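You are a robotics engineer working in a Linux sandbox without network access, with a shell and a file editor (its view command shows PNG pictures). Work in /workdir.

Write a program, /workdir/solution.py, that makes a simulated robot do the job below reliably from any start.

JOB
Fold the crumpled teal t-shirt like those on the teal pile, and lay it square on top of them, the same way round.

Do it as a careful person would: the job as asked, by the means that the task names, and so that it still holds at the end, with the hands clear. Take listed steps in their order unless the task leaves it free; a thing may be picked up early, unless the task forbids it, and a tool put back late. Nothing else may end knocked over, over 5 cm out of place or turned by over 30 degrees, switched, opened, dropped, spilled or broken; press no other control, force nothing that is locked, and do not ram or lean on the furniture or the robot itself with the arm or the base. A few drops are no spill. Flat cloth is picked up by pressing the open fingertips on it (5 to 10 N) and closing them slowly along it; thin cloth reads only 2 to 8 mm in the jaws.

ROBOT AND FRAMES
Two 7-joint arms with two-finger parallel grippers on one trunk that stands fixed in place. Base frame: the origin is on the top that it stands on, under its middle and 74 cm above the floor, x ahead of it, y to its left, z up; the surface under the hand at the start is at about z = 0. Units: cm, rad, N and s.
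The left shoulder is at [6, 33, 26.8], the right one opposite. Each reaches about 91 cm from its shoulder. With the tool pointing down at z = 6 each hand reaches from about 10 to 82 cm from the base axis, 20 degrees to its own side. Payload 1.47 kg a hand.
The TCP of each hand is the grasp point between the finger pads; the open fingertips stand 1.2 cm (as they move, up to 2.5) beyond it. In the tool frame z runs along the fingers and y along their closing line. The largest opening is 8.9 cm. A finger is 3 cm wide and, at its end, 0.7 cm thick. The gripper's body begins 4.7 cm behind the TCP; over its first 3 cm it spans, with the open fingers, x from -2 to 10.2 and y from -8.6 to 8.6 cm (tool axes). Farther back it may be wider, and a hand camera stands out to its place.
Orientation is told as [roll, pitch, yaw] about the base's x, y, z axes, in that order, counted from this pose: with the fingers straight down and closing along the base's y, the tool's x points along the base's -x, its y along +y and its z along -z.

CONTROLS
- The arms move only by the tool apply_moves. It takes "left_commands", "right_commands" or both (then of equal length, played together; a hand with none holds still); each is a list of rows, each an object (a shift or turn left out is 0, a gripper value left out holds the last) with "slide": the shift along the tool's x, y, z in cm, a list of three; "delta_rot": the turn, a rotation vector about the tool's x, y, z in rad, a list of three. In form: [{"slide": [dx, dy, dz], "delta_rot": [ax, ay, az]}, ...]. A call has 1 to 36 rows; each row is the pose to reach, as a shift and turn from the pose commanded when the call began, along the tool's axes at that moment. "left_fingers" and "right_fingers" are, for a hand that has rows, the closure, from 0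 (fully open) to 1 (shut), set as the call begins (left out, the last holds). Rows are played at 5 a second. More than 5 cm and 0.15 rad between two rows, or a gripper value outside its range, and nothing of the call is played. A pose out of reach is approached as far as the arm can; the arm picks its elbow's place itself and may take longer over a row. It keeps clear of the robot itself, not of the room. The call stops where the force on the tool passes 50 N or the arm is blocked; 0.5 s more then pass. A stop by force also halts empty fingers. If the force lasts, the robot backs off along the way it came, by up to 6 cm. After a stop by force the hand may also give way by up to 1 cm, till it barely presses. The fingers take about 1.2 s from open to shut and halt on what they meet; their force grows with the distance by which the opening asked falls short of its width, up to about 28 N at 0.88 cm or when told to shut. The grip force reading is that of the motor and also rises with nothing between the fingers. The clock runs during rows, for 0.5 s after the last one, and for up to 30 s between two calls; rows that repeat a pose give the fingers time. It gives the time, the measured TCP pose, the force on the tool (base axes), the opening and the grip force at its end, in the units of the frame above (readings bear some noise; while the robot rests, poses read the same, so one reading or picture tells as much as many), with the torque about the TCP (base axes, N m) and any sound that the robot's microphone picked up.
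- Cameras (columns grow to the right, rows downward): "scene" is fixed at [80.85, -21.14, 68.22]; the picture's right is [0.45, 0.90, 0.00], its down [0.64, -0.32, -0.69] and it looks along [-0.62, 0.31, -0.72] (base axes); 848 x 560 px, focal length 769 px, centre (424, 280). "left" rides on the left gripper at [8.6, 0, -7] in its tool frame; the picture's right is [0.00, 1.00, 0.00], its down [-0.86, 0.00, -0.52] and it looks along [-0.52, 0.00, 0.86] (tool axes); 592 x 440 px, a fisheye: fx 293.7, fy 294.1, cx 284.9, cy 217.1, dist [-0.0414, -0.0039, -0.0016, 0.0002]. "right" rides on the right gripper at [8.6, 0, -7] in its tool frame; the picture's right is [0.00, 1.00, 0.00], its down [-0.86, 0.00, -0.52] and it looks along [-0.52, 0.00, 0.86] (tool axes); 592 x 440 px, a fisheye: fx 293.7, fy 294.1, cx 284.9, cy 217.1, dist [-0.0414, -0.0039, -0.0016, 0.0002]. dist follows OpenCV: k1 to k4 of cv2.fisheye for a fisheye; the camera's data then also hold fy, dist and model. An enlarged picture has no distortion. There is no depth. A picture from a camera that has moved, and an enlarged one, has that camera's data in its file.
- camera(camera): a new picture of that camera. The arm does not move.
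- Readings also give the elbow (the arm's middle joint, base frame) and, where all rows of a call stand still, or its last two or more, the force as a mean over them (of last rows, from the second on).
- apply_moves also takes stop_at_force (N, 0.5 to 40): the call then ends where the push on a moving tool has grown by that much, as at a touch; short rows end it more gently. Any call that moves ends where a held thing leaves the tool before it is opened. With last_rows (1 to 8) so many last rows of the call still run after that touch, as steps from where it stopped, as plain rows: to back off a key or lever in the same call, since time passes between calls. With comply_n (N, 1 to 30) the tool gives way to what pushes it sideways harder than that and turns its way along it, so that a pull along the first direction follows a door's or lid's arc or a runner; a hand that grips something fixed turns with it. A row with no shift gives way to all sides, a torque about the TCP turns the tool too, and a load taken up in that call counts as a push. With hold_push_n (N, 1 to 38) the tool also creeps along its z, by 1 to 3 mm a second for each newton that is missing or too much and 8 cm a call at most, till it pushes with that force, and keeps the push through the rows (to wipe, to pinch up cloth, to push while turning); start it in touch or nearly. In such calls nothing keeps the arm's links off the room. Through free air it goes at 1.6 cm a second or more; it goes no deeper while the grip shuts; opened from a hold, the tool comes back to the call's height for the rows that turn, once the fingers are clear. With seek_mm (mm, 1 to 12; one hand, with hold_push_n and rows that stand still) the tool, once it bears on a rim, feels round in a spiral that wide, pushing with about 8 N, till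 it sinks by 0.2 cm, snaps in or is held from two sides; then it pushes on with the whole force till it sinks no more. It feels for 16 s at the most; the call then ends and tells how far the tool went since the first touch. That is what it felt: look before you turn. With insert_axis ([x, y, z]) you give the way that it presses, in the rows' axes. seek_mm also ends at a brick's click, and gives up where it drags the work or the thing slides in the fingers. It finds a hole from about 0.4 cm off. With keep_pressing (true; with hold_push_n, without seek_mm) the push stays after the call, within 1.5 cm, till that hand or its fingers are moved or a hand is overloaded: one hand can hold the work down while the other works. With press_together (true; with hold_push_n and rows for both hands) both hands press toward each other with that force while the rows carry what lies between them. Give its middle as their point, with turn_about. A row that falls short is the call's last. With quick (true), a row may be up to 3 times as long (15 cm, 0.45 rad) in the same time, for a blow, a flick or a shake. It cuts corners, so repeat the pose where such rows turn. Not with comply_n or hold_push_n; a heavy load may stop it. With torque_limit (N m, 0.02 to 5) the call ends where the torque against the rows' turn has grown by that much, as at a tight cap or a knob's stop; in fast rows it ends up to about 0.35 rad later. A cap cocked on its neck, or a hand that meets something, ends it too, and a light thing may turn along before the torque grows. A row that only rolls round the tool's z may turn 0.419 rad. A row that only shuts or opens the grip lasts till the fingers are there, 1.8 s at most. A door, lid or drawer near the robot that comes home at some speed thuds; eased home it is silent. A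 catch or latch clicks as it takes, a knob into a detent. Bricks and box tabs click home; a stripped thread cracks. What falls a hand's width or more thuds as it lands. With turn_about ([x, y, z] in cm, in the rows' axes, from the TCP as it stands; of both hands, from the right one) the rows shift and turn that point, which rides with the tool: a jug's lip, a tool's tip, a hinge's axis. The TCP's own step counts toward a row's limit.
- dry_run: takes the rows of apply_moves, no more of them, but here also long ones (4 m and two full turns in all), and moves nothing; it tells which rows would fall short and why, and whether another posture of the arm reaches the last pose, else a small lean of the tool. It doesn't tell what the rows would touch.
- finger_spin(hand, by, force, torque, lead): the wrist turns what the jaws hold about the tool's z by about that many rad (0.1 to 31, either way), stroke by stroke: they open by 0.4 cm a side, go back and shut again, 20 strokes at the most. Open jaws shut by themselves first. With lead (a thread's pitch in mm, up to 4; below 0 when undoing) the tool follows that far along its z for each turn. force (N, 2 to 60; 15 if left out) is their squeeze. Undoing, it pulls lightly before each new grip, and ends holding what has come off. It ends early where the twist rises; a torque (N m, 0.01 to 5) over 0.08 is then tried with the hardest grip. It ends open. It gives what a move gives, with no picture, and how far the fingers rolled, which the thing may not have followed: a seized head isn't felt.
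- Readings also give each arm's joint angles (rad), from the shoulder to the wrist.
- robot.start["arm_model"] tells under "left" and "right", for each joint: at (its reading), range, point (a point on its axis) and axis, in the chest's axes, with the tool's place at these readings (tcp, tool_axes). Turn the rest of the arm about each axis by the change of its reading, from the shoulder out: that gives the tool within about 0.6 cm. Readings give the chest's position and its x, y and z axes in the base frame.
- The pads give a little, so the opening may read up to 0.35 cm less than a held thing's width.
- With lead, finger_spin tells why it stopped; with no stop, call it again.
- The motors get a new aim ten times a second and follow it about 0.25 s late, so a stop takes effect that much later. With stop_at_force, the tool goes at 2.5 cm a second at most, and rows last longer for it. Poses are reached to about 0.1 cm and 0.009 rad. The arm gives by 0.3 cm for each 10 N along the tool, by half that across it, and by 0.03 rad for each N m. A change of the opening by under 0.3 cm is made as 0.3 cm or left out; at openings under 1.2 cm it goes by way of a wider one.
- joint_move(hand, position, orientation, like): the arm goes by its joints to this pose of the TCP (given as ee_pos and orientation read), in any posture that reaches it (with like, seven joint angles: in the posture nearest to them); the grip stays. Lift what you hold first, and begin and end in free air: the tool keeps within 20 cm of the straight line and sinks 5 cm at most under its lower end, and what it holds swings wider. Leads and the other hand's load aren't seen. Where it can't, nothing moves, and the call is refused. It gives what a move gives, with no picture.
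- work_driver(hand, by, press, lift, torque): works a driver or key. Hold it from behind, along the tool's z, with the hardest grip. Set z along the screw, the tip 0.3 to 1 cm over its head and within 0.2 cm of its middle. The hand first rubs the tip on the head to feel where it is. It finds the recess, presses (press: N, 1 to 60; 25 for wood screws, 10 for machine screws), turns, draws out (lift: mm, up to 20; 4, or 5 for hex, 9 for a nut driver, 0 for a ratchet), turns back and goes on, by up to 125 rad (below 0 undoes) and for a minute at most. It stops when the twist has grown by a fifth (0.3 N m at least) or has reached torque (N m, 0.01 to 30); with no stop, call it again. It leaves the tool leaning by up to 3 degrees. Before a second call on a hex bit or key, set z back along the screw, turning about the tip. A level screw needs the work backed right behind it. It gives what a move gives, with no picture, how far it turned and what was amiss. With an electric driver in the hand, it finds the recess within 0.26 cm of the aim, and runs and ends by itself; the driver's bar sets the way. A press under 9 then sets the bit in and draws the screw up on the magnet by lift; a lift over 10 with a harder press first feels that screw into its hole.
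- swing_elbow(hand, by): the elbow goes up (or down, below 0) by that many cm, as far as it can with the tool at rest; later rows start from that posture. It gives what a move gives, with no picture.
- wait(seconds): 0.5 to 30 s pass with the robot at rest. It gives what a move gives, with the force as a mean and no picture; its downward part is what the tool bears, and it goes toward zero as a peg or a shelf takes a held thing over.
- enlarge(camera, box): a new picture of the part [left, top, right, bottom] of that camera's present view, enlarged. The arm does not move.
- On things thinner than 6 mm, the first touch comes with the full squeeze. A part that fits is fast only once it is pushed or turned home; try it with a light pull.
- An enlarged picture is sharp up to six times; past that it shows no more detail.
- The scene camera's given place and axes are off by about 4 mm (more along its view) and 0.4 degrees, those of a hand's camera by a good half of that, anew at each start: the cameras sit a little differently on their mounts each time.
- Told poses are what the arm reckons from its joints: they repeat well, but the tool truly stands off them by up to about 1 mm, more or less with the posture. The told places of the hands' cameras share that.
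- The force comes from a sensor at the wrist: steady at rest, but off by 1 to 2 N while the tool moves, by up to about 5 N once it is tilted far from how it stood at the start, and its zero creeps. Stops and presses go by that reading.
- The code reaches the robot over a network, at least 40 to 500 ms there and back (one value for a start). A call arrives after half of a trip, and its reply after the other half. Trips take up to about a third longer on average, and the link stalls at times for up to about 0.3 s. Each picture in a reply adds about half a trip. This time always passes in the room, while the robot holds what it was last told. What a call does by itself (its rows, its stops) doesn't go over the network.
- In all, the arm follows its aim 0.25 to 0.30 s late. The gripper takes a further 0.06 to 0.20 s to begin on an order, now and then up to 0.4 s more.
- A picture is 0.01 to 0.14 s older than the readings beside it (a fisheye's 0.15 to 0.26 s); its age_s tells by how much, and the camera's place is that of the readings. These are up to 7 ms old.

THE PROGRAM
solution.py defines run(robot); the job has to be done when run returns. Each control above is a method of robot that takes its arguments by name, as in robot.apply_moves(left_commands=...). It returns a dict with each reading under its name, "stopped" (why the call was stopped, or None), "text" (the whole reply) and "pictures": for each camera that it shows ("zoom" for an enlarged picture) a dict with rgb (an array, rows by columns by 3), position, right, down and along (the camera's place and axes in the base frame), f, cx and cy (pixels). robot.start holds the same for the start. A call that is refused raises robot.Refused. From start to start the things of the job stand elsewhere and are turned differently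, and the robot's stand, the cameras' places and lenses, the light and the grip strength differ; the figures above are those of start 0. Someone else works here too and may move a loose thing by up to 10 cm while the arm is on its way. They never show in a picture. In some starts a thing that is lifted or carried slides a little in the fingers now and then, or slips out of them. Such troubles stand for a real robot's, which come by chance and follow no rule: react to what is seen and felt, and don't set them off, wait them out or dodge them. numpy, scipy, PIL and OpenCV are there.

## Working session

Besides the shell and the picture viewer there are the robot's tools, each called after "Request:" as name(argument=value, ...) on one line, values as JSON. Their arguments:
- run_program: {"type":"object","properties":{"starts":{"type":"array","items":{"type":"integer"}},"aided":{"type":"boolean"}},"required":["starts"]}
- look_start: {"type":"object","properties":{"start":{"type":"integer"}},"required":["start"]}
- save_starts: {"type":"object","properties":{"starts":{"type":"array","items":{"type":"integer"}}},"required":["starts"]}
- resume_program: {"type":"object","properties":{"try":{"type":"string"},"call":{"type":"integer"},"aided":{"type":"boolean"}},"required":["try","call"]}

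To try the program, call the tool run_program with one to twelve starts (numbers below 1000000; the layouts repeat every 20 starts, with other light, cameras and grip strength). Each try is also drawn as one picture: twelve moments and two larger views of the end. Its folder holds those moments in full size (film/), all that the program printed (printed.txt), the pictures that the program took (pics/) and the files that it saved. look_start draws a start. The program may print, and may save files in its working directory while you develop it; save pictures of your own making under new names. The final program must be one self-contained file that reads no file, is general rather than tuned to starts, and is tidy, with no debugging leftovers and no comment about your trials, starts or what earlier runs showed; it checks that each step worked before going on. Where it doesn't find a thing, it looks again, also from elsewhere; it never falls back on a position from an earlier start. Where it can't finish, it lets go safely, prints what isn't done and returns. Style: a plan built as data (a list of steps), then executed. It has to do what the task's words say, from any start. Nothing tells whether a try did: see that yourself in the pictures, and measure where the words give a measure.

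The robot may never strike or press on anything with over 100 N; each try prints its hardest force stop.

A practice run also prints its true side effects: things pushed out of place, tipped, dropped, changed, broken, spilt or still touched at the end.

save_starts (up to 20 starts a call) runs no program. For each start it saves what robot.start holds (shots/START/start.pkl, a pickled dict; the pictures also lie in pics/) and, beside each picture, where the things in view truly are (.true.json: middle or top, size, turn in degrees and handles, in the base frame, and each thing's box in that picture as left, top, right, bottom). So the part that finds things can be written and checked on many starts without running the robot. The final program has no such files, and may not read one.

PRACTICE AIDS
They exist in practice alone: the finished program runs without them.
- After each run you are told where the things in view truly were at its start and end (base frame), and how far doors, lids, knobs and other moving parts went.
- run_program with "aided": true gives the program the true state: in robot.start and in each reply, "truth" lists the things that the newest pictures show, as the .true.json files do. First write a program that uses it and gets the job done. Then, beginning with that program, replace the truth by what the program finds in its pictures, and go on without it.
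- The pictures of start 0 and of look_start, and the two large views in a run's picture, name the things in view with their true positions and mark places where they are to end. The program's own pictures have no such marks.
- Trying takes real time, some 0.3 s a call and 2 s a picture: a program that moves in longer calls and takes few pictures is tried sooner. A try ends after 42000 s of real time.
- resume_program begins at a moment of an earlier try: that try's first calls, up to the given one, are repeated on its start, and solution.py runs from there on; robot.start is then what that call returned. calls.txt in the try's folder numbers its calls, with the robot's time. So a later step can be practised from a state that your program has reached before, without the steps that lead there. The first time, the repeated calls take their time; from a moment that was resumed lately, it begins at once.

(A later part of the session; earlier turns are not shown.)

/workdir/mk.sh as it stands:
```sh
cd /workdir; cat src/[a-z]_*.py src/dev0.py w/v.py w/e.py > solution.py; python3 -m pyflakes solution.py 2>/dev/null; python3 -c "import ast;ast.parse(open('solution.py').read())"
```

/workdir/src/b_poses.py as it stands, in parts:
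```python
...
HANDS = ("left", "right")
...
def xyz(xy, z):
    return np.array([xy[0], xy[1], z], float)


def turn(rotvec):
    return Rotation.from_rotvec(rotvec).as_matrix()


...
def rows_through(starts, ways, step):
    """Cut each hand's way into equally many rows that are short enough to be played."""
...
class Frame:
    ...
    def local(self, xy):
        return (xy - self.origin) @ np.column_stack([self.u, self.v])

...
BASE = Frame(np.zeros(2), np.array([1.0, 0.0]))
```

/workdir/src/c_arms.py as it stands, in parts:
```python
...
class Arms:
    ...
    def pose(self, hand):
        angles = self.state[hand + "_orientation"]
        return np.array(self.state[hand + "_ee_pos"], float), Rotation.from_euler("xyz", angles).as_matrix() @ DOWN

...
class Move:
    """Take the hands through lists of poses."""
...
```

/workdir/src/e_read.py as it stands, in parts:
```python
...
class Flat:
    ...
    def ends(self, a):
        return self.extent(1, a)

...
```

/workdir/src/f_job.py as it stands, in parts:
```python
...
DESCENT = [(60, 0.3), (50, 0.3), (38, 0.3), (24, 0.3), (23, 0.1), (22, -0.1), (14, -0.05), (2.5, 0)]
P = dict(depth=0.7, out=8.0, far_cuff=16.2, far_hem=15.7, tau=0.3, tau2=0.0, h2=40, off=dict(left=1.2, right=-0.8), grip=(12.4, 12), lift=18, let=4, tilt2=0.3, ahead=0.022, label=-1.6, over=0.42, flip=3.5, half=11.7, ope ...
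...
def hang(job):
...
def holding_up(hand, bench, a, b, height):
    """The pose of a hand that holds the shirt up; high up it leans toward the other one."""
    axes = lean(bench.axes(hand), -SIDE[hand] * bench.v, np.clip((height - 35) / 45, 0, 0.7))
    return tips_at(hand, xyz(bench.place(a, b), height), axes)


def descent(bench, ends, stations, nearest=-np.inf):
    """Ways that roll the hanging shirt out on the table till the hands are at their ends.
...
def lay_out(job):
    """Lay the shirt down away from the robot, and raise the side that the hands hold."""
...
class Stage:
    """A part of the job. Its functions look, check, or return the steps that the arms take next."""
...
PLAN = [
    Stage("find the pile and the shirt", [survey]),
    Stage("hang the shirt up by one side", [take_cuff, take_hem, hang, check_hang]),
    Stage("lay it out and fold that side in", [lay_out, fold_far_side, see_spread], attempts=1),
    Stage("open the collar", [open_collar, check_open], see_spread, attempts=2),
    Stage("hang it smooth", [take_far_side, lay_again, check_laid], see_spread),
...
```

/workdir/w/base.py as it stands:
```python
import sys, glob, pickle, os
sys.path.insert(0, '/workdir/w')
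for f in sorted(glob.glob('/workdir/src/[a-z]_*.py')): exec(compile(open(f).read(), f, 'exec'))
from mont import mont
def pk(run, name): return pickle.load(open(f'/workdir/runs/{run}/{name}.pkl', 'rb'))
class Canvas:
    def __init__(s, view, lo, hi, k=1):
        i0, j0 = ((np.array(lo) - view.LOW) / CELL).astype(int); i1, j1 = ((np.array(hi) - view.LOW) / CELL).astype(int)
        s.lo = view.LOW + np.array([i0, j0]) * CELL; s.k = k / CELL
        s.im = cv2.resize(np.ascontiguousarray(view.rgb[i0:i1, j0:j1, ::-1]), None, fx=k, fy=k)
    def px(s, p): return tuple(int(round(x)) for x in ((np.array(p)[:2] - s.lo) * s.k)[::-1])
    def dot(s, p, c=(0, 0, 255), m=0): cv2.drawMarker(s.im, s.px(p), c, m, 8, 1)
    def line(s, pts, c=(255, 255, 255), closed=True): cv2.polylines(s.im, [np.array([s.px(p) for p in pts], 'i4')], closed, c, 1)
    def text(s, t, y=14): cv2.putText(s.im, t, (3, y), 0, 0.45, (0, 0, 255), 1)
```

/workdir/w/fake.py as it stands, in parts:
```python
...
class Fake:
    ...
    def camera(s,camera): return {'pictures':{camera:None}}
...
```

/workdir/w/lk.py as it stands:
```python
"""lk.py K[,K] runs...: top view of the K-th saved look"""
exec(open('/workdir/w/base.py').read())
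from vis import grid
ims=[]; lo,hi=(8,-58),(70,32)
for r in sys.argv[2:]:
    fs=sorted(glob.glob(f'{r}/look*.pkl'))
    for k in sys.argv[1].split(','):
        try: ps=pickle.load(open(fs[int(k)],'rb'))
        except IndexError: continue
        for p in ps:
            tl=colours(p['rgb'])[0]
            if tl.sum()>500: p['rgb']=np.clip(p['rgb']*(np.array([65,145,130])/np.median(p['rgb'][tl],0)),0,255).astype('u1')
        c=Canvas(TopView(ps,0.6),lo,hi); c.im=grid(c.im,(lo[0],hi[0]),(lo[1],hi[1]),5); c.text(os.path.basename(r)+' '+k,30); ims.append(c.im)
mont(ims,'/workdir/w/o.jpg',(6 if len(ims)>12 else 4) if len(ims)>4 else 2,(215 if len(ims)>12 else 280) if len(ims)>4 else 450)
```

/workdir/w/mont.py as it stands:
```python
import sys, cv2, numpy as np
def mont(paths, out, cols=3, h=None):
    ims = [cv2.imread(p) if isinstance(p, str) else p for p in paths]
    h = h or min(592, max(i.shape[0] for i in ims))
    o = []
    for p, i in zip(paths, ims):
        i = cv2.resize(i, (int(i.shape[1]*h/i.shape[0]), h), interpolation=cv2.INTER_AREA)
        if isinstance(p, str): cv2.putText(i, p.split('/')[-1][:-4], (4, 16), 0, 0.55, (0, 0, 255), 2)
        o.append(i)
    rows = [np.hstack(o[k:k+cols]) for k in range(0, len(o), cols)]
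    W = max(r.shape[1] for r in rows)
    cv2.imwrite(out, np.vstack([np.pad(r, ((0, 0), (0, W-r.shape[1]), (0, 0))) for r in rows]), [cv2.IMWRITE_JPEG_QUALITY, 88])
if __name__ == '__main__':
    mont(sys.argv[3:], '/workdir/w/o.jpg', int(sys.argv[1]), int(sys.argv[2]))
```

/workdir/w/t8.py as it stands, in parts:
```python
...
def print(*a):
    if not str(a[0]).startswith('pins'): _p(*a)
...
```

View /workdir/w/o.jpg

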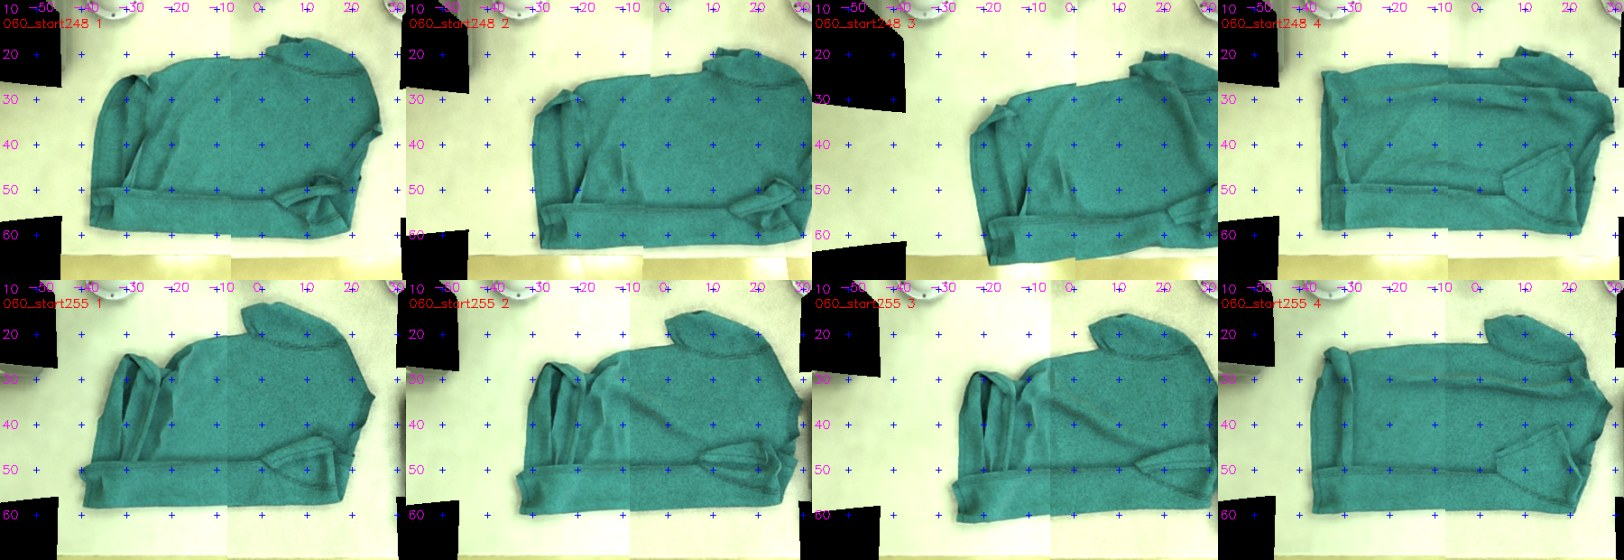

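```bash
cd /workdir && for s in 248 255 243; do awk '/== take_hem/{f=1} /== see_spread/{f=0} f' runs/060_start$s/log.txt | grep -v TRUTH | cut -c1-235 | tail -13; done; grep -n "check_hang" -B1 runs/059_start2{21,28,33,35}/log.txt | cut -c1-50
```

```text
#34 t=54 apply 37.5,17.0,54.0 o0.00,0.00,1.57 F-0.1,0.2,-1.0 w0.24 g28 j0.4,-0.2,0.0,1.3,0.0,2.0,-1.1 e7,33,57 | 37.6,-34.0,53.8 o-0.00,-0.00,-1.57 F-0.2,0.3,-1.1 w0.24 g28 j0.5,-0.3,-0.3,1.4,-0.1,2.0,-1.5 e3,-36,56
#35 t=55 apply 37.6,18.0,54.0 o0.00,0.00,1.57 F-0.4,-0.7,-0.8 w0.24 g28 j0.4,-0.2,0.0,1.3,0.0,2.0,-1.1 e6,33,57 | 37.6,-35.0,53.8 o-0.00,-0.00,-1.57 F-0.1,0.7,-0.7 w0.24 g28 j0.4,-0.3,-0.3,1.4,-0.1,2.0,-1.5 e3,-36,56
== check_hang
span 52.93787842614685
== lay_out
#36 t=58 apply 15.9,35.1,62.1 o0.00,0.55,1.57 F0.3,0.0,-0.8 w0.24 g28 j0.4,-0.7,-0.5,1.4,0.4,2.4,-1.2 e-8,42,52 | 16.0,-16.8,69.3 o-0.00,0.70,-1.57 F0.7,1.5,0.0 w0.24 g28 j0.4,-0.6,-0.1,1.3,0.7,2.1,-0.8 e-5,-39,54
#37 t=64 apply 73.2,15.0,5.3 o-0.01,0.00,1.57 F-0.2,-0.7,0.6 w0.24 g28 j0.3,1.0,-0.1,1.0,0.1,1.1,-1.3 e32,25,38 | 65.3,-36.0,5.2 o0.00,0.00,-1.57 F-0.3,0.2,-0.1 w0.24 g28 j0.2,0.6,-0.3,1.7,0.2,0.8,-1.8 e28,-31,47
#38 t=67 apply 59.7,15.2,17.2 o0.00,-0.01,1.57 F-0.4,0.1,-0.5 w0.24 g28 j0.4,0.4,-0.1,1.7,0.0,1.1,-1.3 e20,28,52 | 59.2,-36.1,11.3 o0.00,0.00,-1.58 F-0.1,0.1,-0.2 w0.24 g28 j0.2,0.4,-0.3,1.9,0.1,0.9,-1.7 e21,-32,53
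== fold_far_side
collar at [-8.1  1. ] [ 3.9 -4.2] 17.740000000000002
#40 t=70 apply 45.8,15.1,4.3 o-0.35,0.00,1.57 F-0.6,0.8,0.0 w0.24 g28 j0.5,0.2,-0.2,2.6,-0.8,0.1,-0.4 e15,29,55 | 49.8,-36.2,4.3 o0.35,-0.01,-1.56 F0.0,-0.2,-0.1 w0.24 g28 j0.0,0.2,-0.0,2.6,0.5,-0.0,-2.1 e16,-33,55
#41 t=72 apply 45.8,15.1,4.4 o-0.35,0.00,1.57 F-0.5,0.8,0.1 w3.04 g0 j0.5,0.2,-0.2,2.6,-0.8,0.1,-0.4 e15,29,55 | 49.8,-36.2,4.3 o0.35,-0.01,-1.56 F0.0,-0.1,0.0 w3.12 g0 j0.0,0.2,-0.0,2.6,0.5,-0.0,-2.1 e16,-33,55
#42 t=73 apply 44.4,15.1,16.2 o-0.35,0.00,1.57 F-0.7,0.3,0.0 w3.04 g0 j0.6,-0.2,-0.2,2.6,-0.4,0.5,-0.8 e5,35,56 | 48.5,-36.2,16.1 o0.35,-0.00,-1.56 F0.1,-0.2,-0.2 w3.12 g0 j0.2,-0.3,-0.3,2.6,-0.1,0.4,-1.6 e4,-35,56
#35 t=52 apply 37.5,17.3,54.0 o0.00,0.00,1.57 F0.3,-0.8,-0.7 w0.2 g25 j0.7,-0.2,-0.2,1.3,-0.0,2.0,-1.1 e7,34,57 | 37.8,-35.6,53.9 o-0.01,-0.00,-1.57 F0.0,0.8,-0.6 w0.25 g25 j0.5,-0.3,-0.4,1.4,-0.1,2.1,-1.5 e3,-37,56
#36 t=53 apply 37.5,18.2,54.0 o-0.00,0.00,1.57 F0.0,-0.9,-0.2 w0.2 g25 j0.7,-0.2,-0.2,1.3,-0.0,2.0,-1.1 e6,34,57 | 37.8,-36.6,54.0 o-0.01,-0.00,-1.57 F0.1,1.3,-0.6 w0.25 g25 j0.5,-0.3,-0.4,1.4,-0.1,2.1,-1.5 e3,-37,56
== check_hang
span 54.86845641703136
== lay_out
#37 t=56 apply 16.0,34.5,62.2 o0.00,0.55,1.57 F0.4,-0.4,-0.3 w0.2 g24 j0.6,-0.8,-0.4,1.4,0.3,2.3,-1.1 e-7,45,51 | 16.0,-19.2,70.0 o-0.00,0.69,-1.57 F0.4,0.6,-0.9 w0.25 g25 j0.5,-0.6,-0.2,1.2,0.6,2.1,-0.8 e-4,-40,54
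#38 t=63 apply 73.1,14.3,5.1 o0.00,0.00,1.57 F-0.1,-0.4,-0.1 w0.2 g25 j0.4,1.0,-0.3,1.0,0.3,1.1,-1.4 e32,23,37 | 65.3,-38.6,5.0 o0.00,0.01,-1.57 F0.0,0.3,-0.2 w0.25 g25 j0.2,0.7,-0.4,1.7,0.3,0.8,-1.9 e28,-30,47
#39 t=66 apply 59.8,14.5,17.2 o0.00,-0.00,1.57 F0.3,0.0,0.0 w0.2 g25 j0.6,0.4,-0.3,1.7,0.1,1.1,-1.3 e20,25,52 | 59.2,-38.7,11.4 o0.00,-0.00,-1.57 F0.1,0.1,-0.1 w0.25 g25 j0.3,0.4,-0.4,1.9,0.2,0.9,-1.8 e21,-31,52
== fold_far_side
collar at [-11.5   0.7] [ 3.1 -4.7] 15.460000198878715
#41 t=70 apply 41.2,14.5,4.4 o-0.34,-0.00,1.57 F0.0,-0.1,0.3 w0.2 g24 j0.7,0.1,-0.3,2.7,-1.0,0.1,-0.2 e12,30,56 | 49.7,-38.8,4.4 o0.35,-0.00,-1.57 F0.0,0.3,-0.2 w0.25 g25 j0.1,0.2,-0.1,2.6,0.8,0.0,-2.4 e16,-33,55
#42 t=71 apply 41.2,14.5,4.5 o-0.35,-0.00,1.57 F0.3,-0.1,0.1 w3.11 g0 j0.7,0.1,-0.3,2.7,-1.0,0.1,-0.2 e12,30,56 | 49.7,-38.8,4.4 o0.35,0.01,-1.56 F0.1,-0.1,0.1 w3.11 g0 j0.1,0.2,-0.1,2.6,0.8,0.0,-2.4 e16,-33,55
#43 t=73 apply 39.8,14.6,16.2 o-0.35,0.00,1.57 F0.3,0.1,0.1 w3.11 g0 j0.8,-0.4,-0.3,2.7,-0.5,0.6,-0.6 e3,39,56 | 48.3,-38.8,16.2 o0.35,0.00,-1.57 F0.1,-0.1,0.2 w3.11 g0 j0.2,-0.3,-0.4,2.6,-0.1,0.4,-1.7 e4,-36,56
#35 t=56 apply 37.5,16.8,54.0 o0.00,-0.01,1.57 F-0.2,-0.6,-0.5 w0.19 g22 j0.6,-0.2,-0.1,1.3,-0.0,2.0,-1.1 e7,33,57 | 37.6,-36.1,53.8 o-0.01,0.00,-1.57 F-0.2,0.6,-0.7 w0.26 g22 j0.6,-0.3,-0.5,1.4,-0.2,2.1,-1.5 e3,-38,56
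#36 t=58 apply 37.6,17.9,54.0 o0.00,-0.01,1.57 F0.1,-0.8,-0.3 w0.19 g22 j0.6,-0.2,-0.1,1.3,-0.0,2.0,-1.1 e6,33,57 | 37.6,-37.1,53.8 o-0.01,0.00,-1.57 F0.1,0.8,-0.7 w0.26 g22 j0.6,-0.3,-0.5,1.4,-0.2,2.1,-1.5 e3,-38,56
== check_hang
span 54.9128825363707
== lay_out
#37 t=60 apply 15.9,34.1,62.0 o0.00,0.56,1.58 F-0.1,-0.3,-0.4 w0.19 g22 j0.6,-0.8,-0.4,1.4,0.3,2.3,-1.1 e-7,45,51 | 16.0,-19.6,69.9 o0.01,0.69,-1.57 F-1.1,0.8,-1.6 w0.26 g22 j0.5,-0.6,-0.2,1.3,0.6,2.1,-0.8 e-4,-41,54
#38 t=67 apply 73.4,13.8,5.2 o0.00,0.00,1.56 F-0.6,-0.4,-0.5 w0.19 g22 j0.4,1.1,-0.2,0.9,0.2,1.2,-1.4 e32,24,37 | 65.1,-38.9,4.9 o-0.00,0.00,-1.57 F0.0,0.1,-0.2 w0.26 g22 j0.3,0.7,-0.4,1.7,0.3,0.9,-1.9 e28,-30,47
#39 t=70 apply 59.6,14.1,17.4 o-0.00,0.00,1.58 F-0.2,-0.1,0.1 w0.19 g22 j0.6,0.4,-0.3,1.7,0.1,1.1,-1.3 e20,26,52 | 59.2,-39.1,11.4 o-0.00,0.00,-1.57 F0.0,0.1,-0.2 w0.26 g22 j0.3,0.4,-0.5,1.9,0.2,0.9,-1.8 e21,-30,52
== fold_far_side
collar at [-10.5   0.5] [5.3 1.1] 14.500001831054691
#41 t=74 apply 39.4,14.1,4.4 o-0.35,0.00,1.57 F0.0,-0.2,0.7 w0.19 g22 j0.6,0.0,-0.1,2.7,-1.0,0.2,-0.1 e12,30,56 | 49.8,-39.3,4.3 o0.35,-0.00,-1.57 F-0.1,0.1,-0.4 w0.26 g22 j0.1,0.2,-0.2,2.6,0.8,0.0,-2.4 e17,-32,55
#42 t=76 apply 39.3,14.1,4.3 o-0.35,-0.00,1.57 F0.0,0.0,0.2 w3.07 g0 j0.6,0.0,-0.1,2.7,-1.1,0.2,-0.1 e12,30,56 | 49.8,-39.3,4.3 o0.35,-0.00,-1.57 F0.0,0.0,-0.3 w3.14 g0 j0.1,0.2,-0.2,2.6,0.8,0.0,-2.4 e17,-32,55
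#43 t=77 apply 37.9,14.1,16.2 o-0.35,0.00,1.57 F-0.4,0.2,0.1 w3.07 g0 j0.8,-0.4,-0.2,2.7,-0.5,0.6,-0.6 e1,39,56 | 48.4,-39.3,16.1 o0.35,-0.00,-1.57 F0.0,0.0,-0.3 w3.14 g0 j0.3,-0.3,-0.5,2.6,-0.1,0.4,-1.7 e4,-36,56
runs/059_start221/log.txt-31-#36 t=49 apply 37.6,8
runs/059_start221/log.txt:32:== check_hang
--
runs/059_start228/log.txt-31-#36 t=48 apply 37.2,1
runs/059_start228/log.txt:32:== check_hang
--
runs/059_start233/log.txt-31-#36 t=48 apply 37.5,1
runs/059_start233/log.txt:32:== check_hang
--
runs/059_start235/log.txt-36-#41 t=62 apply 37.2,1
runs/059_start235/log.txt:37:== check_hang
```

```bash
cd /workdir && cp -r src src_060 && cat > w/v.py <<'E'
def vary():
    pass
class Shot:
    def do(self, arms): arms.robot.camera(camera="scene")
def film(job):
    steps = lay_out(job)
    down = descent(job.bench, job.ends, DESCENT)
    out = [Shot()]
    for k in (slice(0,1), slice(1,2), slice(2,3), slice(3,4), slice(4,7)):
        out += [Move({h: down[h][k] for h in HANDS}), Shot()]
    return out
def resume2(job):
    job.packet = None
    PLAN[:] = [Stage("x", [check_hang, film], attempts=1)]
E
sh mk.sh; cat > w/sc.py <<'E'
"""sc.py cols h runs: scene shots"""
import cv2,sys,glob
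sys.path.insert(0,'/workdir/w')
from mont import mont
ims=[]
for r in sys.argv[3:]:
    for f in sorted(glob.glob(r+'/pics/*_scene.png')):
        if '000_' in f: continue
        im=cv2.convertScaleAbs(cv2.imread(f)[:520,130:760],alpha=1.35); cv2.putText(im,r[-3:]+' '+f[-13:-10],(4,24),0,0.8,(0,0,255),2); ims.append(im)
mont(ims,'/workdir/w/o.jpg',int(sys.argv[1]),int(sys.argv[2]))
E
```

```text
(no output)
```

Request:
resume_program(try="060_start248", call=35)

```text
start 248: the program ran to its end; ended at 68 s after 11 calls; force stops 0; side effects: shirt is still touched; picture: runs/061_start248/film.png
truly, at the start (base frame, cm): teal t-shirt middle [43.0, 5.1, 2.0], its own corners (two of the hem, then the upper outer ends) [[55.2, 10.2, 0.2], [50.4, 12.1, 0.2], [50.7, 8.8, 0.5], [45.1, 11.9, 6.8]], the middle of its top edge [45.5, -19.5, 0.8], 26% lying open; folded teal t-shirt middle [42.0, 49.9, 2.9], turned 91.0 degrees; folded teal t-shirt middle [41.4, 50.7, 0.9], turned 89.0 degrees
truly, at the end (base frame, cm): teal t-shirt middle [40.1, -2.9, 1.7], its own corners (two of the hem, then the upper outer ends) [[64.9, -37.9, 2.2], [22.2, -26.2, 0.7], [17.4, 7.6, 0.1], [61.0, 15.5, 15.5]], the middle of its top edge [36.0, 19.6, 1.1], 74% lying open; folded teal t-shirt middle [42.0, 49.9, 2.9], turned 91.0 degrees; folded teal t-shirt middle [41.4, 50.7, 0.9], turned 89.0 degrees
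```

Request:
resume_program(try="060_start243", call=36)

```text
start 243: the program ran to its end; ended at 72 s after 11 calls; force stops 0; side effects: shirt is still touched; picture: runs/062_start243/film.png
truly, at the start (base frame, cm): teal t-shirt middle [51.4, -4.4, 2.0], its own corners (two of the hem, then the upper outer ends) [[64.6, -3.5, 0.2], [60.6, -0.2, 0.2], [59.9, -3.4, 0.5], [55.6, 1.3, 6.8]], the middle of its top edge [46.0, -28.6, 0.8], 26% lying open; folded teal t-shirt middle [47.0, 45.0, 2.9], turned 91.0 degrees; folded teal t-shirt middle [46.4, 45.7, 0.9], turned 89.0 degrees
truly, at the end (base frame, cm): teal t-shirt middle [39.7, -4.9, 1.7], its own corners (two of the hem, then the upper outer ends) [[64.4, -40.4, 3.4], [22.7, -20.7, 2.7], [17.1, 3.8, 0.1], [61.1, 15.5, 14.8]], the middle of its top edge [36.4, 24.2, 0.2], 73% lying open; folded teal t-shirt middle [47.0, 45.0, 2.9], turned 91.0 degrees; folded teal t-shirt middle [46.4, 45.7, 0.9], turned 89.0 degrees
```

Request:
resume_program(try="060_start255", call=36)

```text
start 255: the program ran to its end; ended at 66 s after 11 calls; force stops 0; side effects: shirt is still touched; picture: runs/063_start255/film.png
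truly, at the start (base frame, cm): teal t-shirt middle [48.3, 0.2, 2.0], its own corners (two of the hem, then the upper outer ends) [[61.4, 2.3, 0.2], [57.1, 5.2, 0.2], [56.7, 2.0, 0.5], [51.9, 6.3, 6.8]], the middle of its top edge [45.2, -24.4, 0.8], 26% lying open
truly, at the end (base frame, cm): teal t-shirt middle [40.4, -4.9, 1.8], its own corners (two of the hem, then the upper outer ends) [[64.8, -40.6, 2.4], [22.9, -25.6, 5.5], [16.2, 5.2, 0.1], [61.0, 15.2, 14.9]], the middle of its top edge [38.2, 23.9, 1.2], 73% lying open; folded teal t-shirt middle [47.0, 44.9, 2.9], turned 91.0 degrees; folded teal t-shirt middle [46.4, 45.7, 0.9], turned 89.0 degrees
```

```bash
cd /workdir; python3 w/sc.py 6 270 runs/06[123]_*
```

```text
(no output)
```

View /workdir/w/o.jpg

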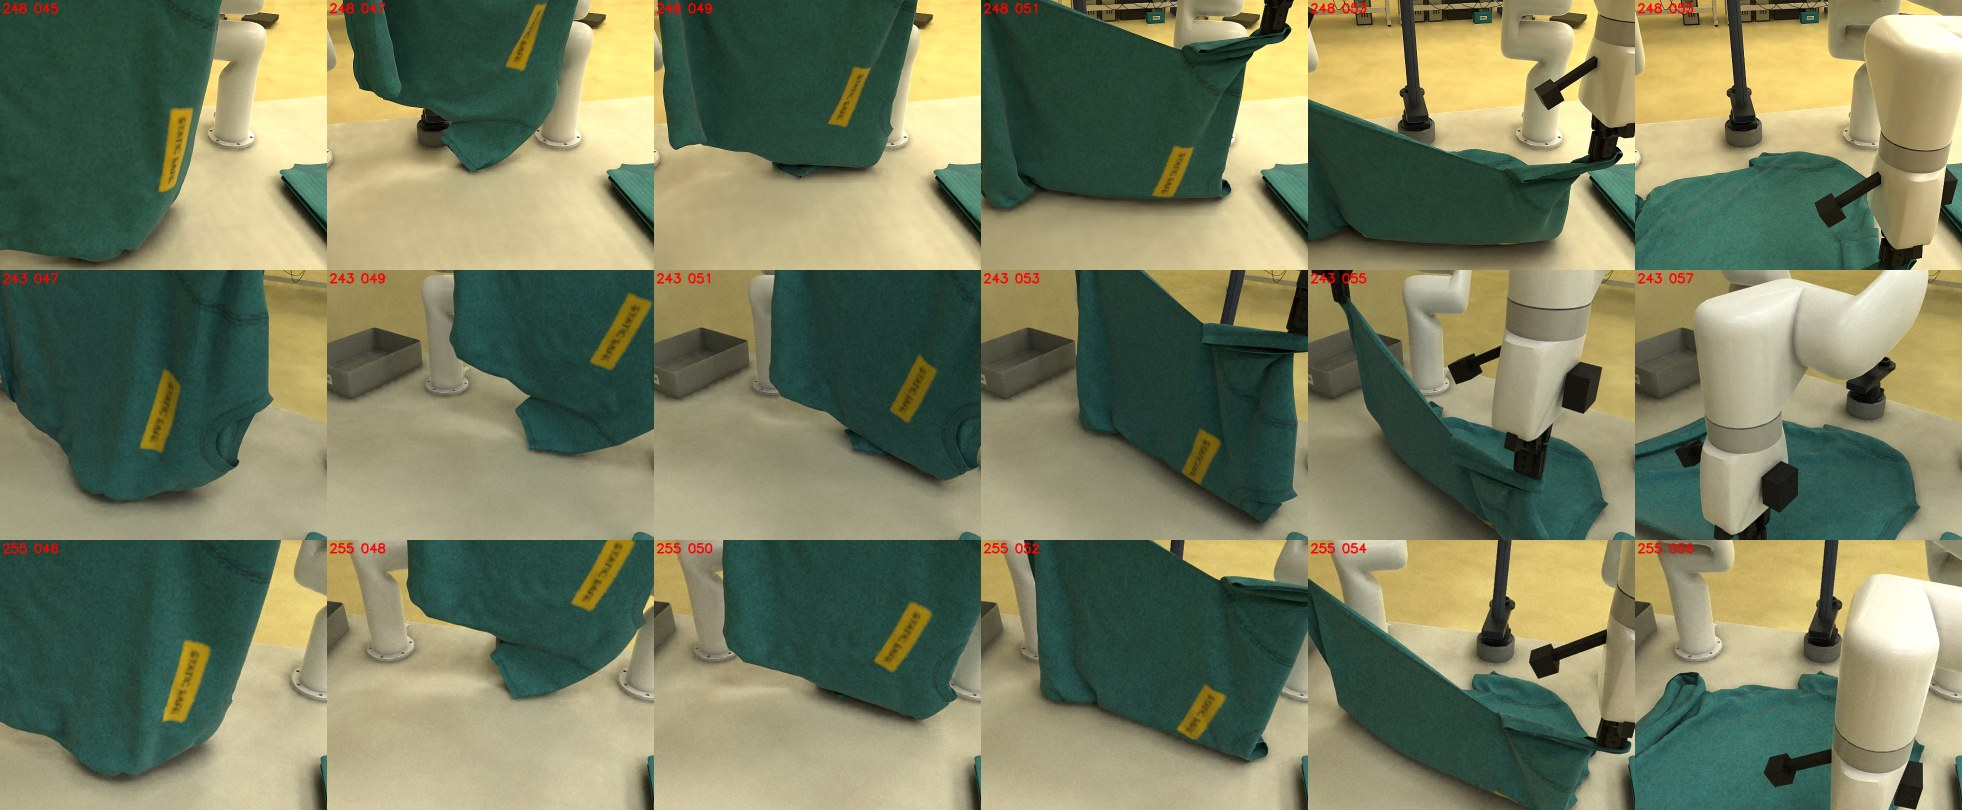

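```bash
cd /workdir && cat > w/v.py <<'E'
def vary():
    pass
class Shot:
    def do(self, arms): arms.robot.camera(camera="scene")
def descent2(bench, ends, stations, nearest=-np.inf):
    nearest = max(nearest, bench.local(BASE.origin)[0] + 16)
    ways = {hand: [] for hand in HANDS}
    for left, skew, tilt in stations:
        way = np.array([np.cos(skew), -np.sin(skew)])
        foot = xyz(ends["left"] - P["drag"] * left * way, 0)
        for hand, height in zip(HANDS, (left, max(left + (ends["right"] - ends["left"]) @ way, 2.5))):
            a, b, z = foot + turn(-tilt * xyz(way, 0)) @ (xyz(ends[hand] - P["drag"] * height * way, height) - foot)
            ways[hand].append(holding_up(hand, bench, max(a, nearest), b, z))
    return ways
ST = [(60, .3, 0), (50, .3, 0), (44, .3, 0), (38, .25, .35), (30, .2, .5), (24, .15, .5), (22, 0, 0.2), (21, -.1, 0), (14, -.05, 0), (2.5, 0, 0)]
def film(job):
    steps = lay_out(job)
    down = descent2(job.bench, job.ends, ST)
    out = [steps[0]]
    for k in (slice(1,3), slice(3,4), slice(4,5), slice(5,6), slice(6,8)):
        out += [Move({h: down[h][k] for h in HANDS}), Shot()]
    return out + [Move({h: down[h][8:] for h in HANDS}), steps[-1], Shot()]
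def resume2(job):
    job.packet = None
    PLAN[:] = [Stage("x", [check_hang, film, fold_far_side, see_spread], attempts=1)]
E
sh mk.sh
```

```text
(no output)
```

Request:
resume_program(try="060_start248", call=35)

```text
start 248: the program ran to its end; ended at 87 s after 21 calls; force stops 0; side effects: none; picture: runs/064_start248/film.png
truly, at the start (base frame, cm): teal t-shirt middle [43.0, 5.1, 2.0], its own corners (two of the hem, then the upper outer ends) [[55.2, 10.2, 0.2], [50.4, 12.1, 0.2], [50.7, 8.8, 0.5], [45.1, 11.9, 6.8]], the middle of its top edge [45.5, -19.5, 0.8], 26% lying open; folded teal t-shirt middle [42.0, 49.9, 2.9], turned 91.0 degrees; folded teal t-shirt middle [41.4, 50.7, 0.9], turned 89.0 degrees
truly, at the end (base frame, cm): teal t-shirt middle [43.7, -2.0, 1.0], its own corners (two of the hem, then the upper outer ends) [[50.5, -37.3, 0.5], [47.3, -16.6, 0.2], [21.3, 6.8, 0.1], [45.8, 15.3, 5.0]], the middle of its top edge [42.0, 21.7, 1.4], 53% lying open
```

Request:
resume_program(try="060_start255", call=36)

```text
start 255: the program ran to its end; ended at 81 s after 21 calls; force stops 0; side effects: none; picture: runs/065_start255/film.png
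truly, at the start (base frame, cm): teal t-shirt middle [48.3, 0.2, 2.0], its own corners (two of the hem, then the upper outer ends) [[61.4, 2.3, 0.2], [57.1, 5.2, 0.2], [56.7, 2.0, 0.5], [51.9, 6.3, 6.8]], the middle of its top edge [45.2, -24.4, 0.8], 26% lying open
truly, at the end (base frame, cm): teal t-shirt middle [43.6, -3.5, 1.1], its own corners (two of the hem, then the upper outer ends) [[50.6, -39.6, 1.3], [39.8, -16.2, 0.2], [17.3, 3.9, 0.1], [43.1, 15.3, 3.1]], the middle of its top edge [43.1, 24.5, 0.2], 53% lying open; folded teal t-shirt middle [47.0, 44.9, 2.9], turned 91.0 degrees; folded teal t-shirt middle [46.4, 45.7, 0.9], turned 89.0 degrees
```

```bash
cd /workdir; cat > w/stack.py <<'E'
import cv2,sys,numpy as np
ims=[cv2.imread(f) for f in sys.argv[1:]]; W=max(i.shape[1] for i in ims)
cv2.imwrite('/workdir/w/o.jpg',np.vstack([np.pad(i,((0,0),(0,W-i.shape[1]),(0,0))) for i in ims]))
E
R=$(ls -d runs/* | tail -2); echo $R; grep -h "collar at\|^flat\|reach" $(for r in $R; do echo $r/log.txt; done) | cut -c1-150; python3 w/sc.py 6 220 $R; cp w/o.jpg w/o1.jpg; python3 w/lk.py 0,0,0 $R; python3 w/stack.py w/o1.jpg w/o.jpg
```

```text
runs/064_start248 runs/065_start255
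collar at [-8.3  1. ] [ 5.3 -3.8] 17.619999999999997
flat Frame(origin=array([60.32, 26.6 ]), u=array([ 1.  , -0.01])) len 60.6 med 53.0 collar None -16.32123902632159 sides [[-37.5, -4.5], [-42.8, 0.4],
collar at [-7.5 -0.2] [ 4.9 -0.6] 15.740000000000002
flat Frame(origin=array([57.31, 25.6 ]), u=array([1.  , 0.05])) len 63.2 med 59.4 collar None -13.87324588574673 sides [[-35.7, 0.2], [-42.4, 0.3], [-
```

View /workdir/w/o.jpg

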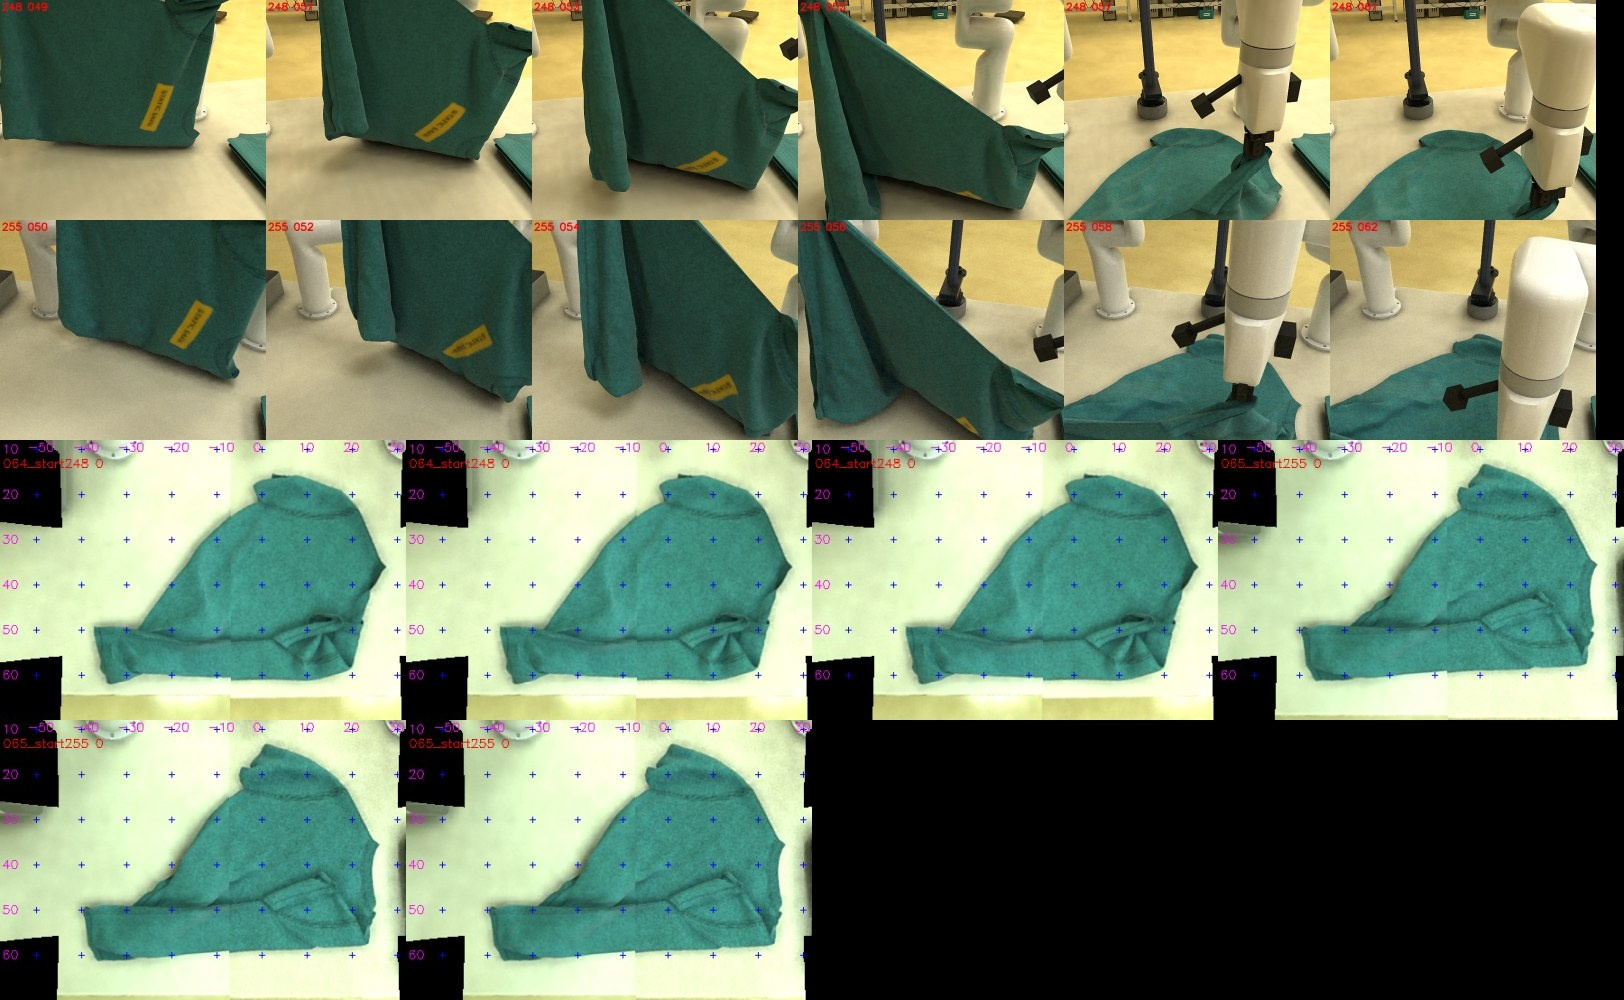

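```bash
cd /workdir && grep -B1 "== hang" runs/060_start2{48,55,43}/log.txt runs/059_start2{21,28,33,35}/log.txt | grep "#" | cut -c1-200; cat > w/v.py <<'E'
def vary():
    pass
class Shot:
    def __init__(s, c="scene"): s.c = c
    def do(self, arms): arms.robot.camera(camera=self.c)
def film(job):
    steps = hang(job)
    rows = rows_through({h: job.arms.pose(h) for h in HANDS}, steps[0].ways, 4.5)
    n = len(rows["left"]); print("rows", n)
    out = [Shot()]
    for k in np.array_split(np.arange(n), 5):
        out += [Move({h: rows[h][k[0]:k[-1] + 1] for h in HANDS}, step=4.7), Shot()]
    return out + [steps[1], Shot("left")]
def film2(job):
    steps = lay_out(job)
    down = descent(job.bench, job.ends, DESCENT)
    return [steps[0], Shot("left"), Move({h: down[h][1:2] for h in HANDS}), Shot("left"), Move({h: down[h][2:3] for h in HANDS}), Shot("left")]
def resume2(job):
    job.packet = None; job.arms.holding = set(HANDS)
    PLAN[:] = [Stage("x", [film, check_hang, film2], attempts=1)]
E
sh mk.sh
```

```text
runs/060_start248/log.txt-#33 t=49 apply 29.2,14.6,20.1 o0.00,0.00,1.26 F-0.1,0.0,-0.4 w0.24 g28 j0.5,-0.6,0.1,2.6,0.1,1.1,-1.3 e-4,39,54 | 55.6,11.4,2.9 o0.01,0.00,-1.61 F-0.3,0.2,6.4 w0.24 g28 j0.8,
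runs/060_start255/log.txt-#33 t=47 apply 35.8,9.0,20.0 o-0.00,0.00,1.05 F0.2,-0.2,-0.1 w0.2 g25 j0.8,-0.3,-0.2,2.4,-0.0,1.0,-1.4 e5,36,56 | 62.2,3.2,2.8 o0.01,0.01,-1.84 F-0.4,-0.5,4.7 w0.25 g24 j0.7,
runs/060_start243/log.txt-#33 t=51 apply 39.4,3.6,20.0 o-0.00,0.01,0.96 F0.0,-0.2,0.0 w0.19 g22 j0.8,-0.1,-0.1,2.2,0.0,1.0,-1.5 e9,31,56 | 65.5,-3.1,2.9 o0.01,0.00,-1.94 F-0.6,0.3,5.0 w0.26 g22 j0.6,0
runs/059_start221/log.txt-#33 t=43 apply 33.6,-3.1,20.1 o0.00,0.00,1.08 F0.3,0.1,-0.2 w0.24 g22 j0.5,-0.0,0.4,2.1,0.0,1.0,-1.2 e9,29,56 | 60.0,-8.3,2.8 o0.01,0.01,-1.79 F-0.3,0.3,6.9 w0.24 g21 j0.8,0.
runs/059_start228/log.txt-#33 t=43 apply 28.8,13.8,20.0 o-0.00,0.00,1.28 F0.3,-0.4,0.0 w0.22 g28 j0.6,-0.6,0.1,2.6,0.1,1.1,-1.2 e-4,39,54 | 55.2,11.3,2.9 o-0.00,0.00,-1.58 F-1.2,0.3,6.8 w0.3 g28 j0.7,
runs/059_start233/log.txt-#33 t=43 apply 34.9,11.1,20.0 o0.00,-0.00,0.91 F0.1,-0.1,-0.3 w0.25 g27 j0.8,-0.3,-0.2,2.5,-0.1,1.0,-1.5 e3,37,56 | 61.2,4.1,3.0 o0.01,0.01,-1.95 F0.3,0.2,7.1 w0.25 g28 j0.7,
runs/059_start235/log.txt-#37 t=55 apply 34.8,8.7,20.0 o0.00,-0.01,1.04 F1.6,-0.5,-1.3 w0.29 g28 j0.9,-0.3,-0.2,2.4,-0.1,1.0,-1.3 e5,36,56 | 61.1,3.8,2.9 o0.00,0.01,-1.80 F-2.6,1.6,9.0 w0.2 g28 j0.7,0
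```

Request:
resume_program(try="060_start248", call=33)

```text
start 248: the program ran to its end; ended at 70 s after 20 calls; force stops 0; side effects: shirt is still touched; picture: runs/066_start248/film.png
truly, at the start (base frame, cm): teal t-shirt middle [43.0, 5.1, 2.0], its own corners (two of the hem, then the upper outer ends) [[55.2, 10.2, 0.2], [50.4, 12.1, 0.2], [50.7, 8.8, 0.5], [45.1, 11.9, 6.8]], the middle of its top edge [45.5, -19.5, 0.8], 26% lying open; folded teal t-shirt middle [42.0, 49.9, 2.9], turned 91.0 degrees; folded teal t-shirt middle [41.4, 50.7, 0.9], turned 89.0 degrees
truly, at the end (base frame, cm): teal t-shirt middle [25.9, 1.9, 17.2], its own corners (two of the hem, then the upper outer ends) [[22.2, -25.3, 44.6], [19.1, -22.5, 1.4], [15.9, 7.7, 0.1], [37.6, 28.2, 39.4]], the middle of its top edge [32.7, 27.6, 6.0], 25% lying open; folded teal t-shirt middle [42.0, 49.9, 2.9], turned 91.0 degrees
```

Request:
resume_program(try="060_start243", call=33)

```text
start 243: the program ran to its end; ended at 75 s after 20 calls; force stops 0; side effects: shirt is still touched; picture: runs/067_start243/film.png
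truly, at the start (base frame, cm): teal t-shirt middle [51.4, -4.4, 2.0], its own corners (two of the hem, then the upper outer ends) [[64.6, -3.5, 0.2], [60.6, -0.2, 0.2], [59.9, -3.4, 0.5], [55.6, 1.3, 6.8]], the middle of its top edge [46.0, -28.6, 0.8], 26% lying open; folded teal t-shirt middle [47.0, 45.0, 2.9], turned 91.0 degrees; folded teal t-shirt middle [46.4, 45.7, 0.9], turned 89.0 degrees
truly, at the end (base frame, cm): teal t-shirt middle [25.5, 1.1, 16.1], its own corners (two of the hem, then the upper outer ends) [[21.6, -25.8, 45.7], [13.9, -19.3, 1.4], [16.8, 5.5, 0.1], [37.7, 28.2, 38.6]], the middle of its top edge [32.9, 26.6, 3.0], 26% lying open; folded teal t-shirt middle [47.0, 45.0, 2.9], turned 91.0 degrees; folded teal t-shirt middle [46.4, 45.7, 0.9], turned 89.0 degrees
```

Request:
resume_program(try="060_start255", call=33)

```text
start 255: the program ran to its end; ended at 65 s after 20 calls; force stops 0; side effects: shirt is still touched; picture: runs/068_start255/film.png
truly, at the start (base frame, cm): teal t-shirt middle [48.3, 0.2, 2.0], its own corners (two of the hem, then the upper outer ends) [[61.4, 2.3, 0.2], [57.1, 5.2, 0.2], [56.7, 2.0, 0.5], [51.9, 6.3, 6.8]], the middle of its top edge [45.2, -24.4, 0.8], 26% lying open
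truly, at the end (base frame, cm): teal t-shirt middle [26.0, 0.5, 16.7], its own corners (two of the hem, then the upper outer ends) [[22.0, -26.1, 45.1], [16.8, -22.7, 1.4], [15.6, 4.7, 0.1], [37.6, 27.8, 38.8]], the middle of its top edge [32.7, 25.6, 3.5], 25% lying open; folded teal t-shirt middle [47.0, 44.9, 2.9], turned 91.0 degrees; folded teal t-shirt middle [46.4, 45.7, 0.9], turned 89.0 degrees
```

```bash
cd /workdir; cat > w/sc.py <<'E'
"""sc.py cam cols h runs: shots"""
import cv2,sys,glob
sys.path.insert(0,'/workdir/w')
from mont import mont
ims=[]; cam=sys.argv[1]
for r in sys.argv[4:]:
    for f in sorted(glob.glob(r+'/pics/*_%s.png'%cam)):
        if '000_' in f: continue
        im=cv2.imread(f); im=im[:,100:780] if cam=='scene' else im
        im=cv2.convertScaleAbs(im,alpha=1.35); cv2.putText(im,r[-3:]+' '+f.split('/')[-1][:3],(4,24),0,0.8,(0,0,255),2); ims.append(im)
mont(ims,'/workdir/w/o.jpg',int(sys.argv[2]),int(sys.argv[3]))
E
R=$(ls -d runs/* | tail -3); python3 w/sc.py scene 6 260 $R; cp w/o.jpg w/o1.jpg; python3 w/sc.py left 6 235 $R; python3 w/stack.py w/o1.jpg w/o.jpg
```

```text
(no output)
```

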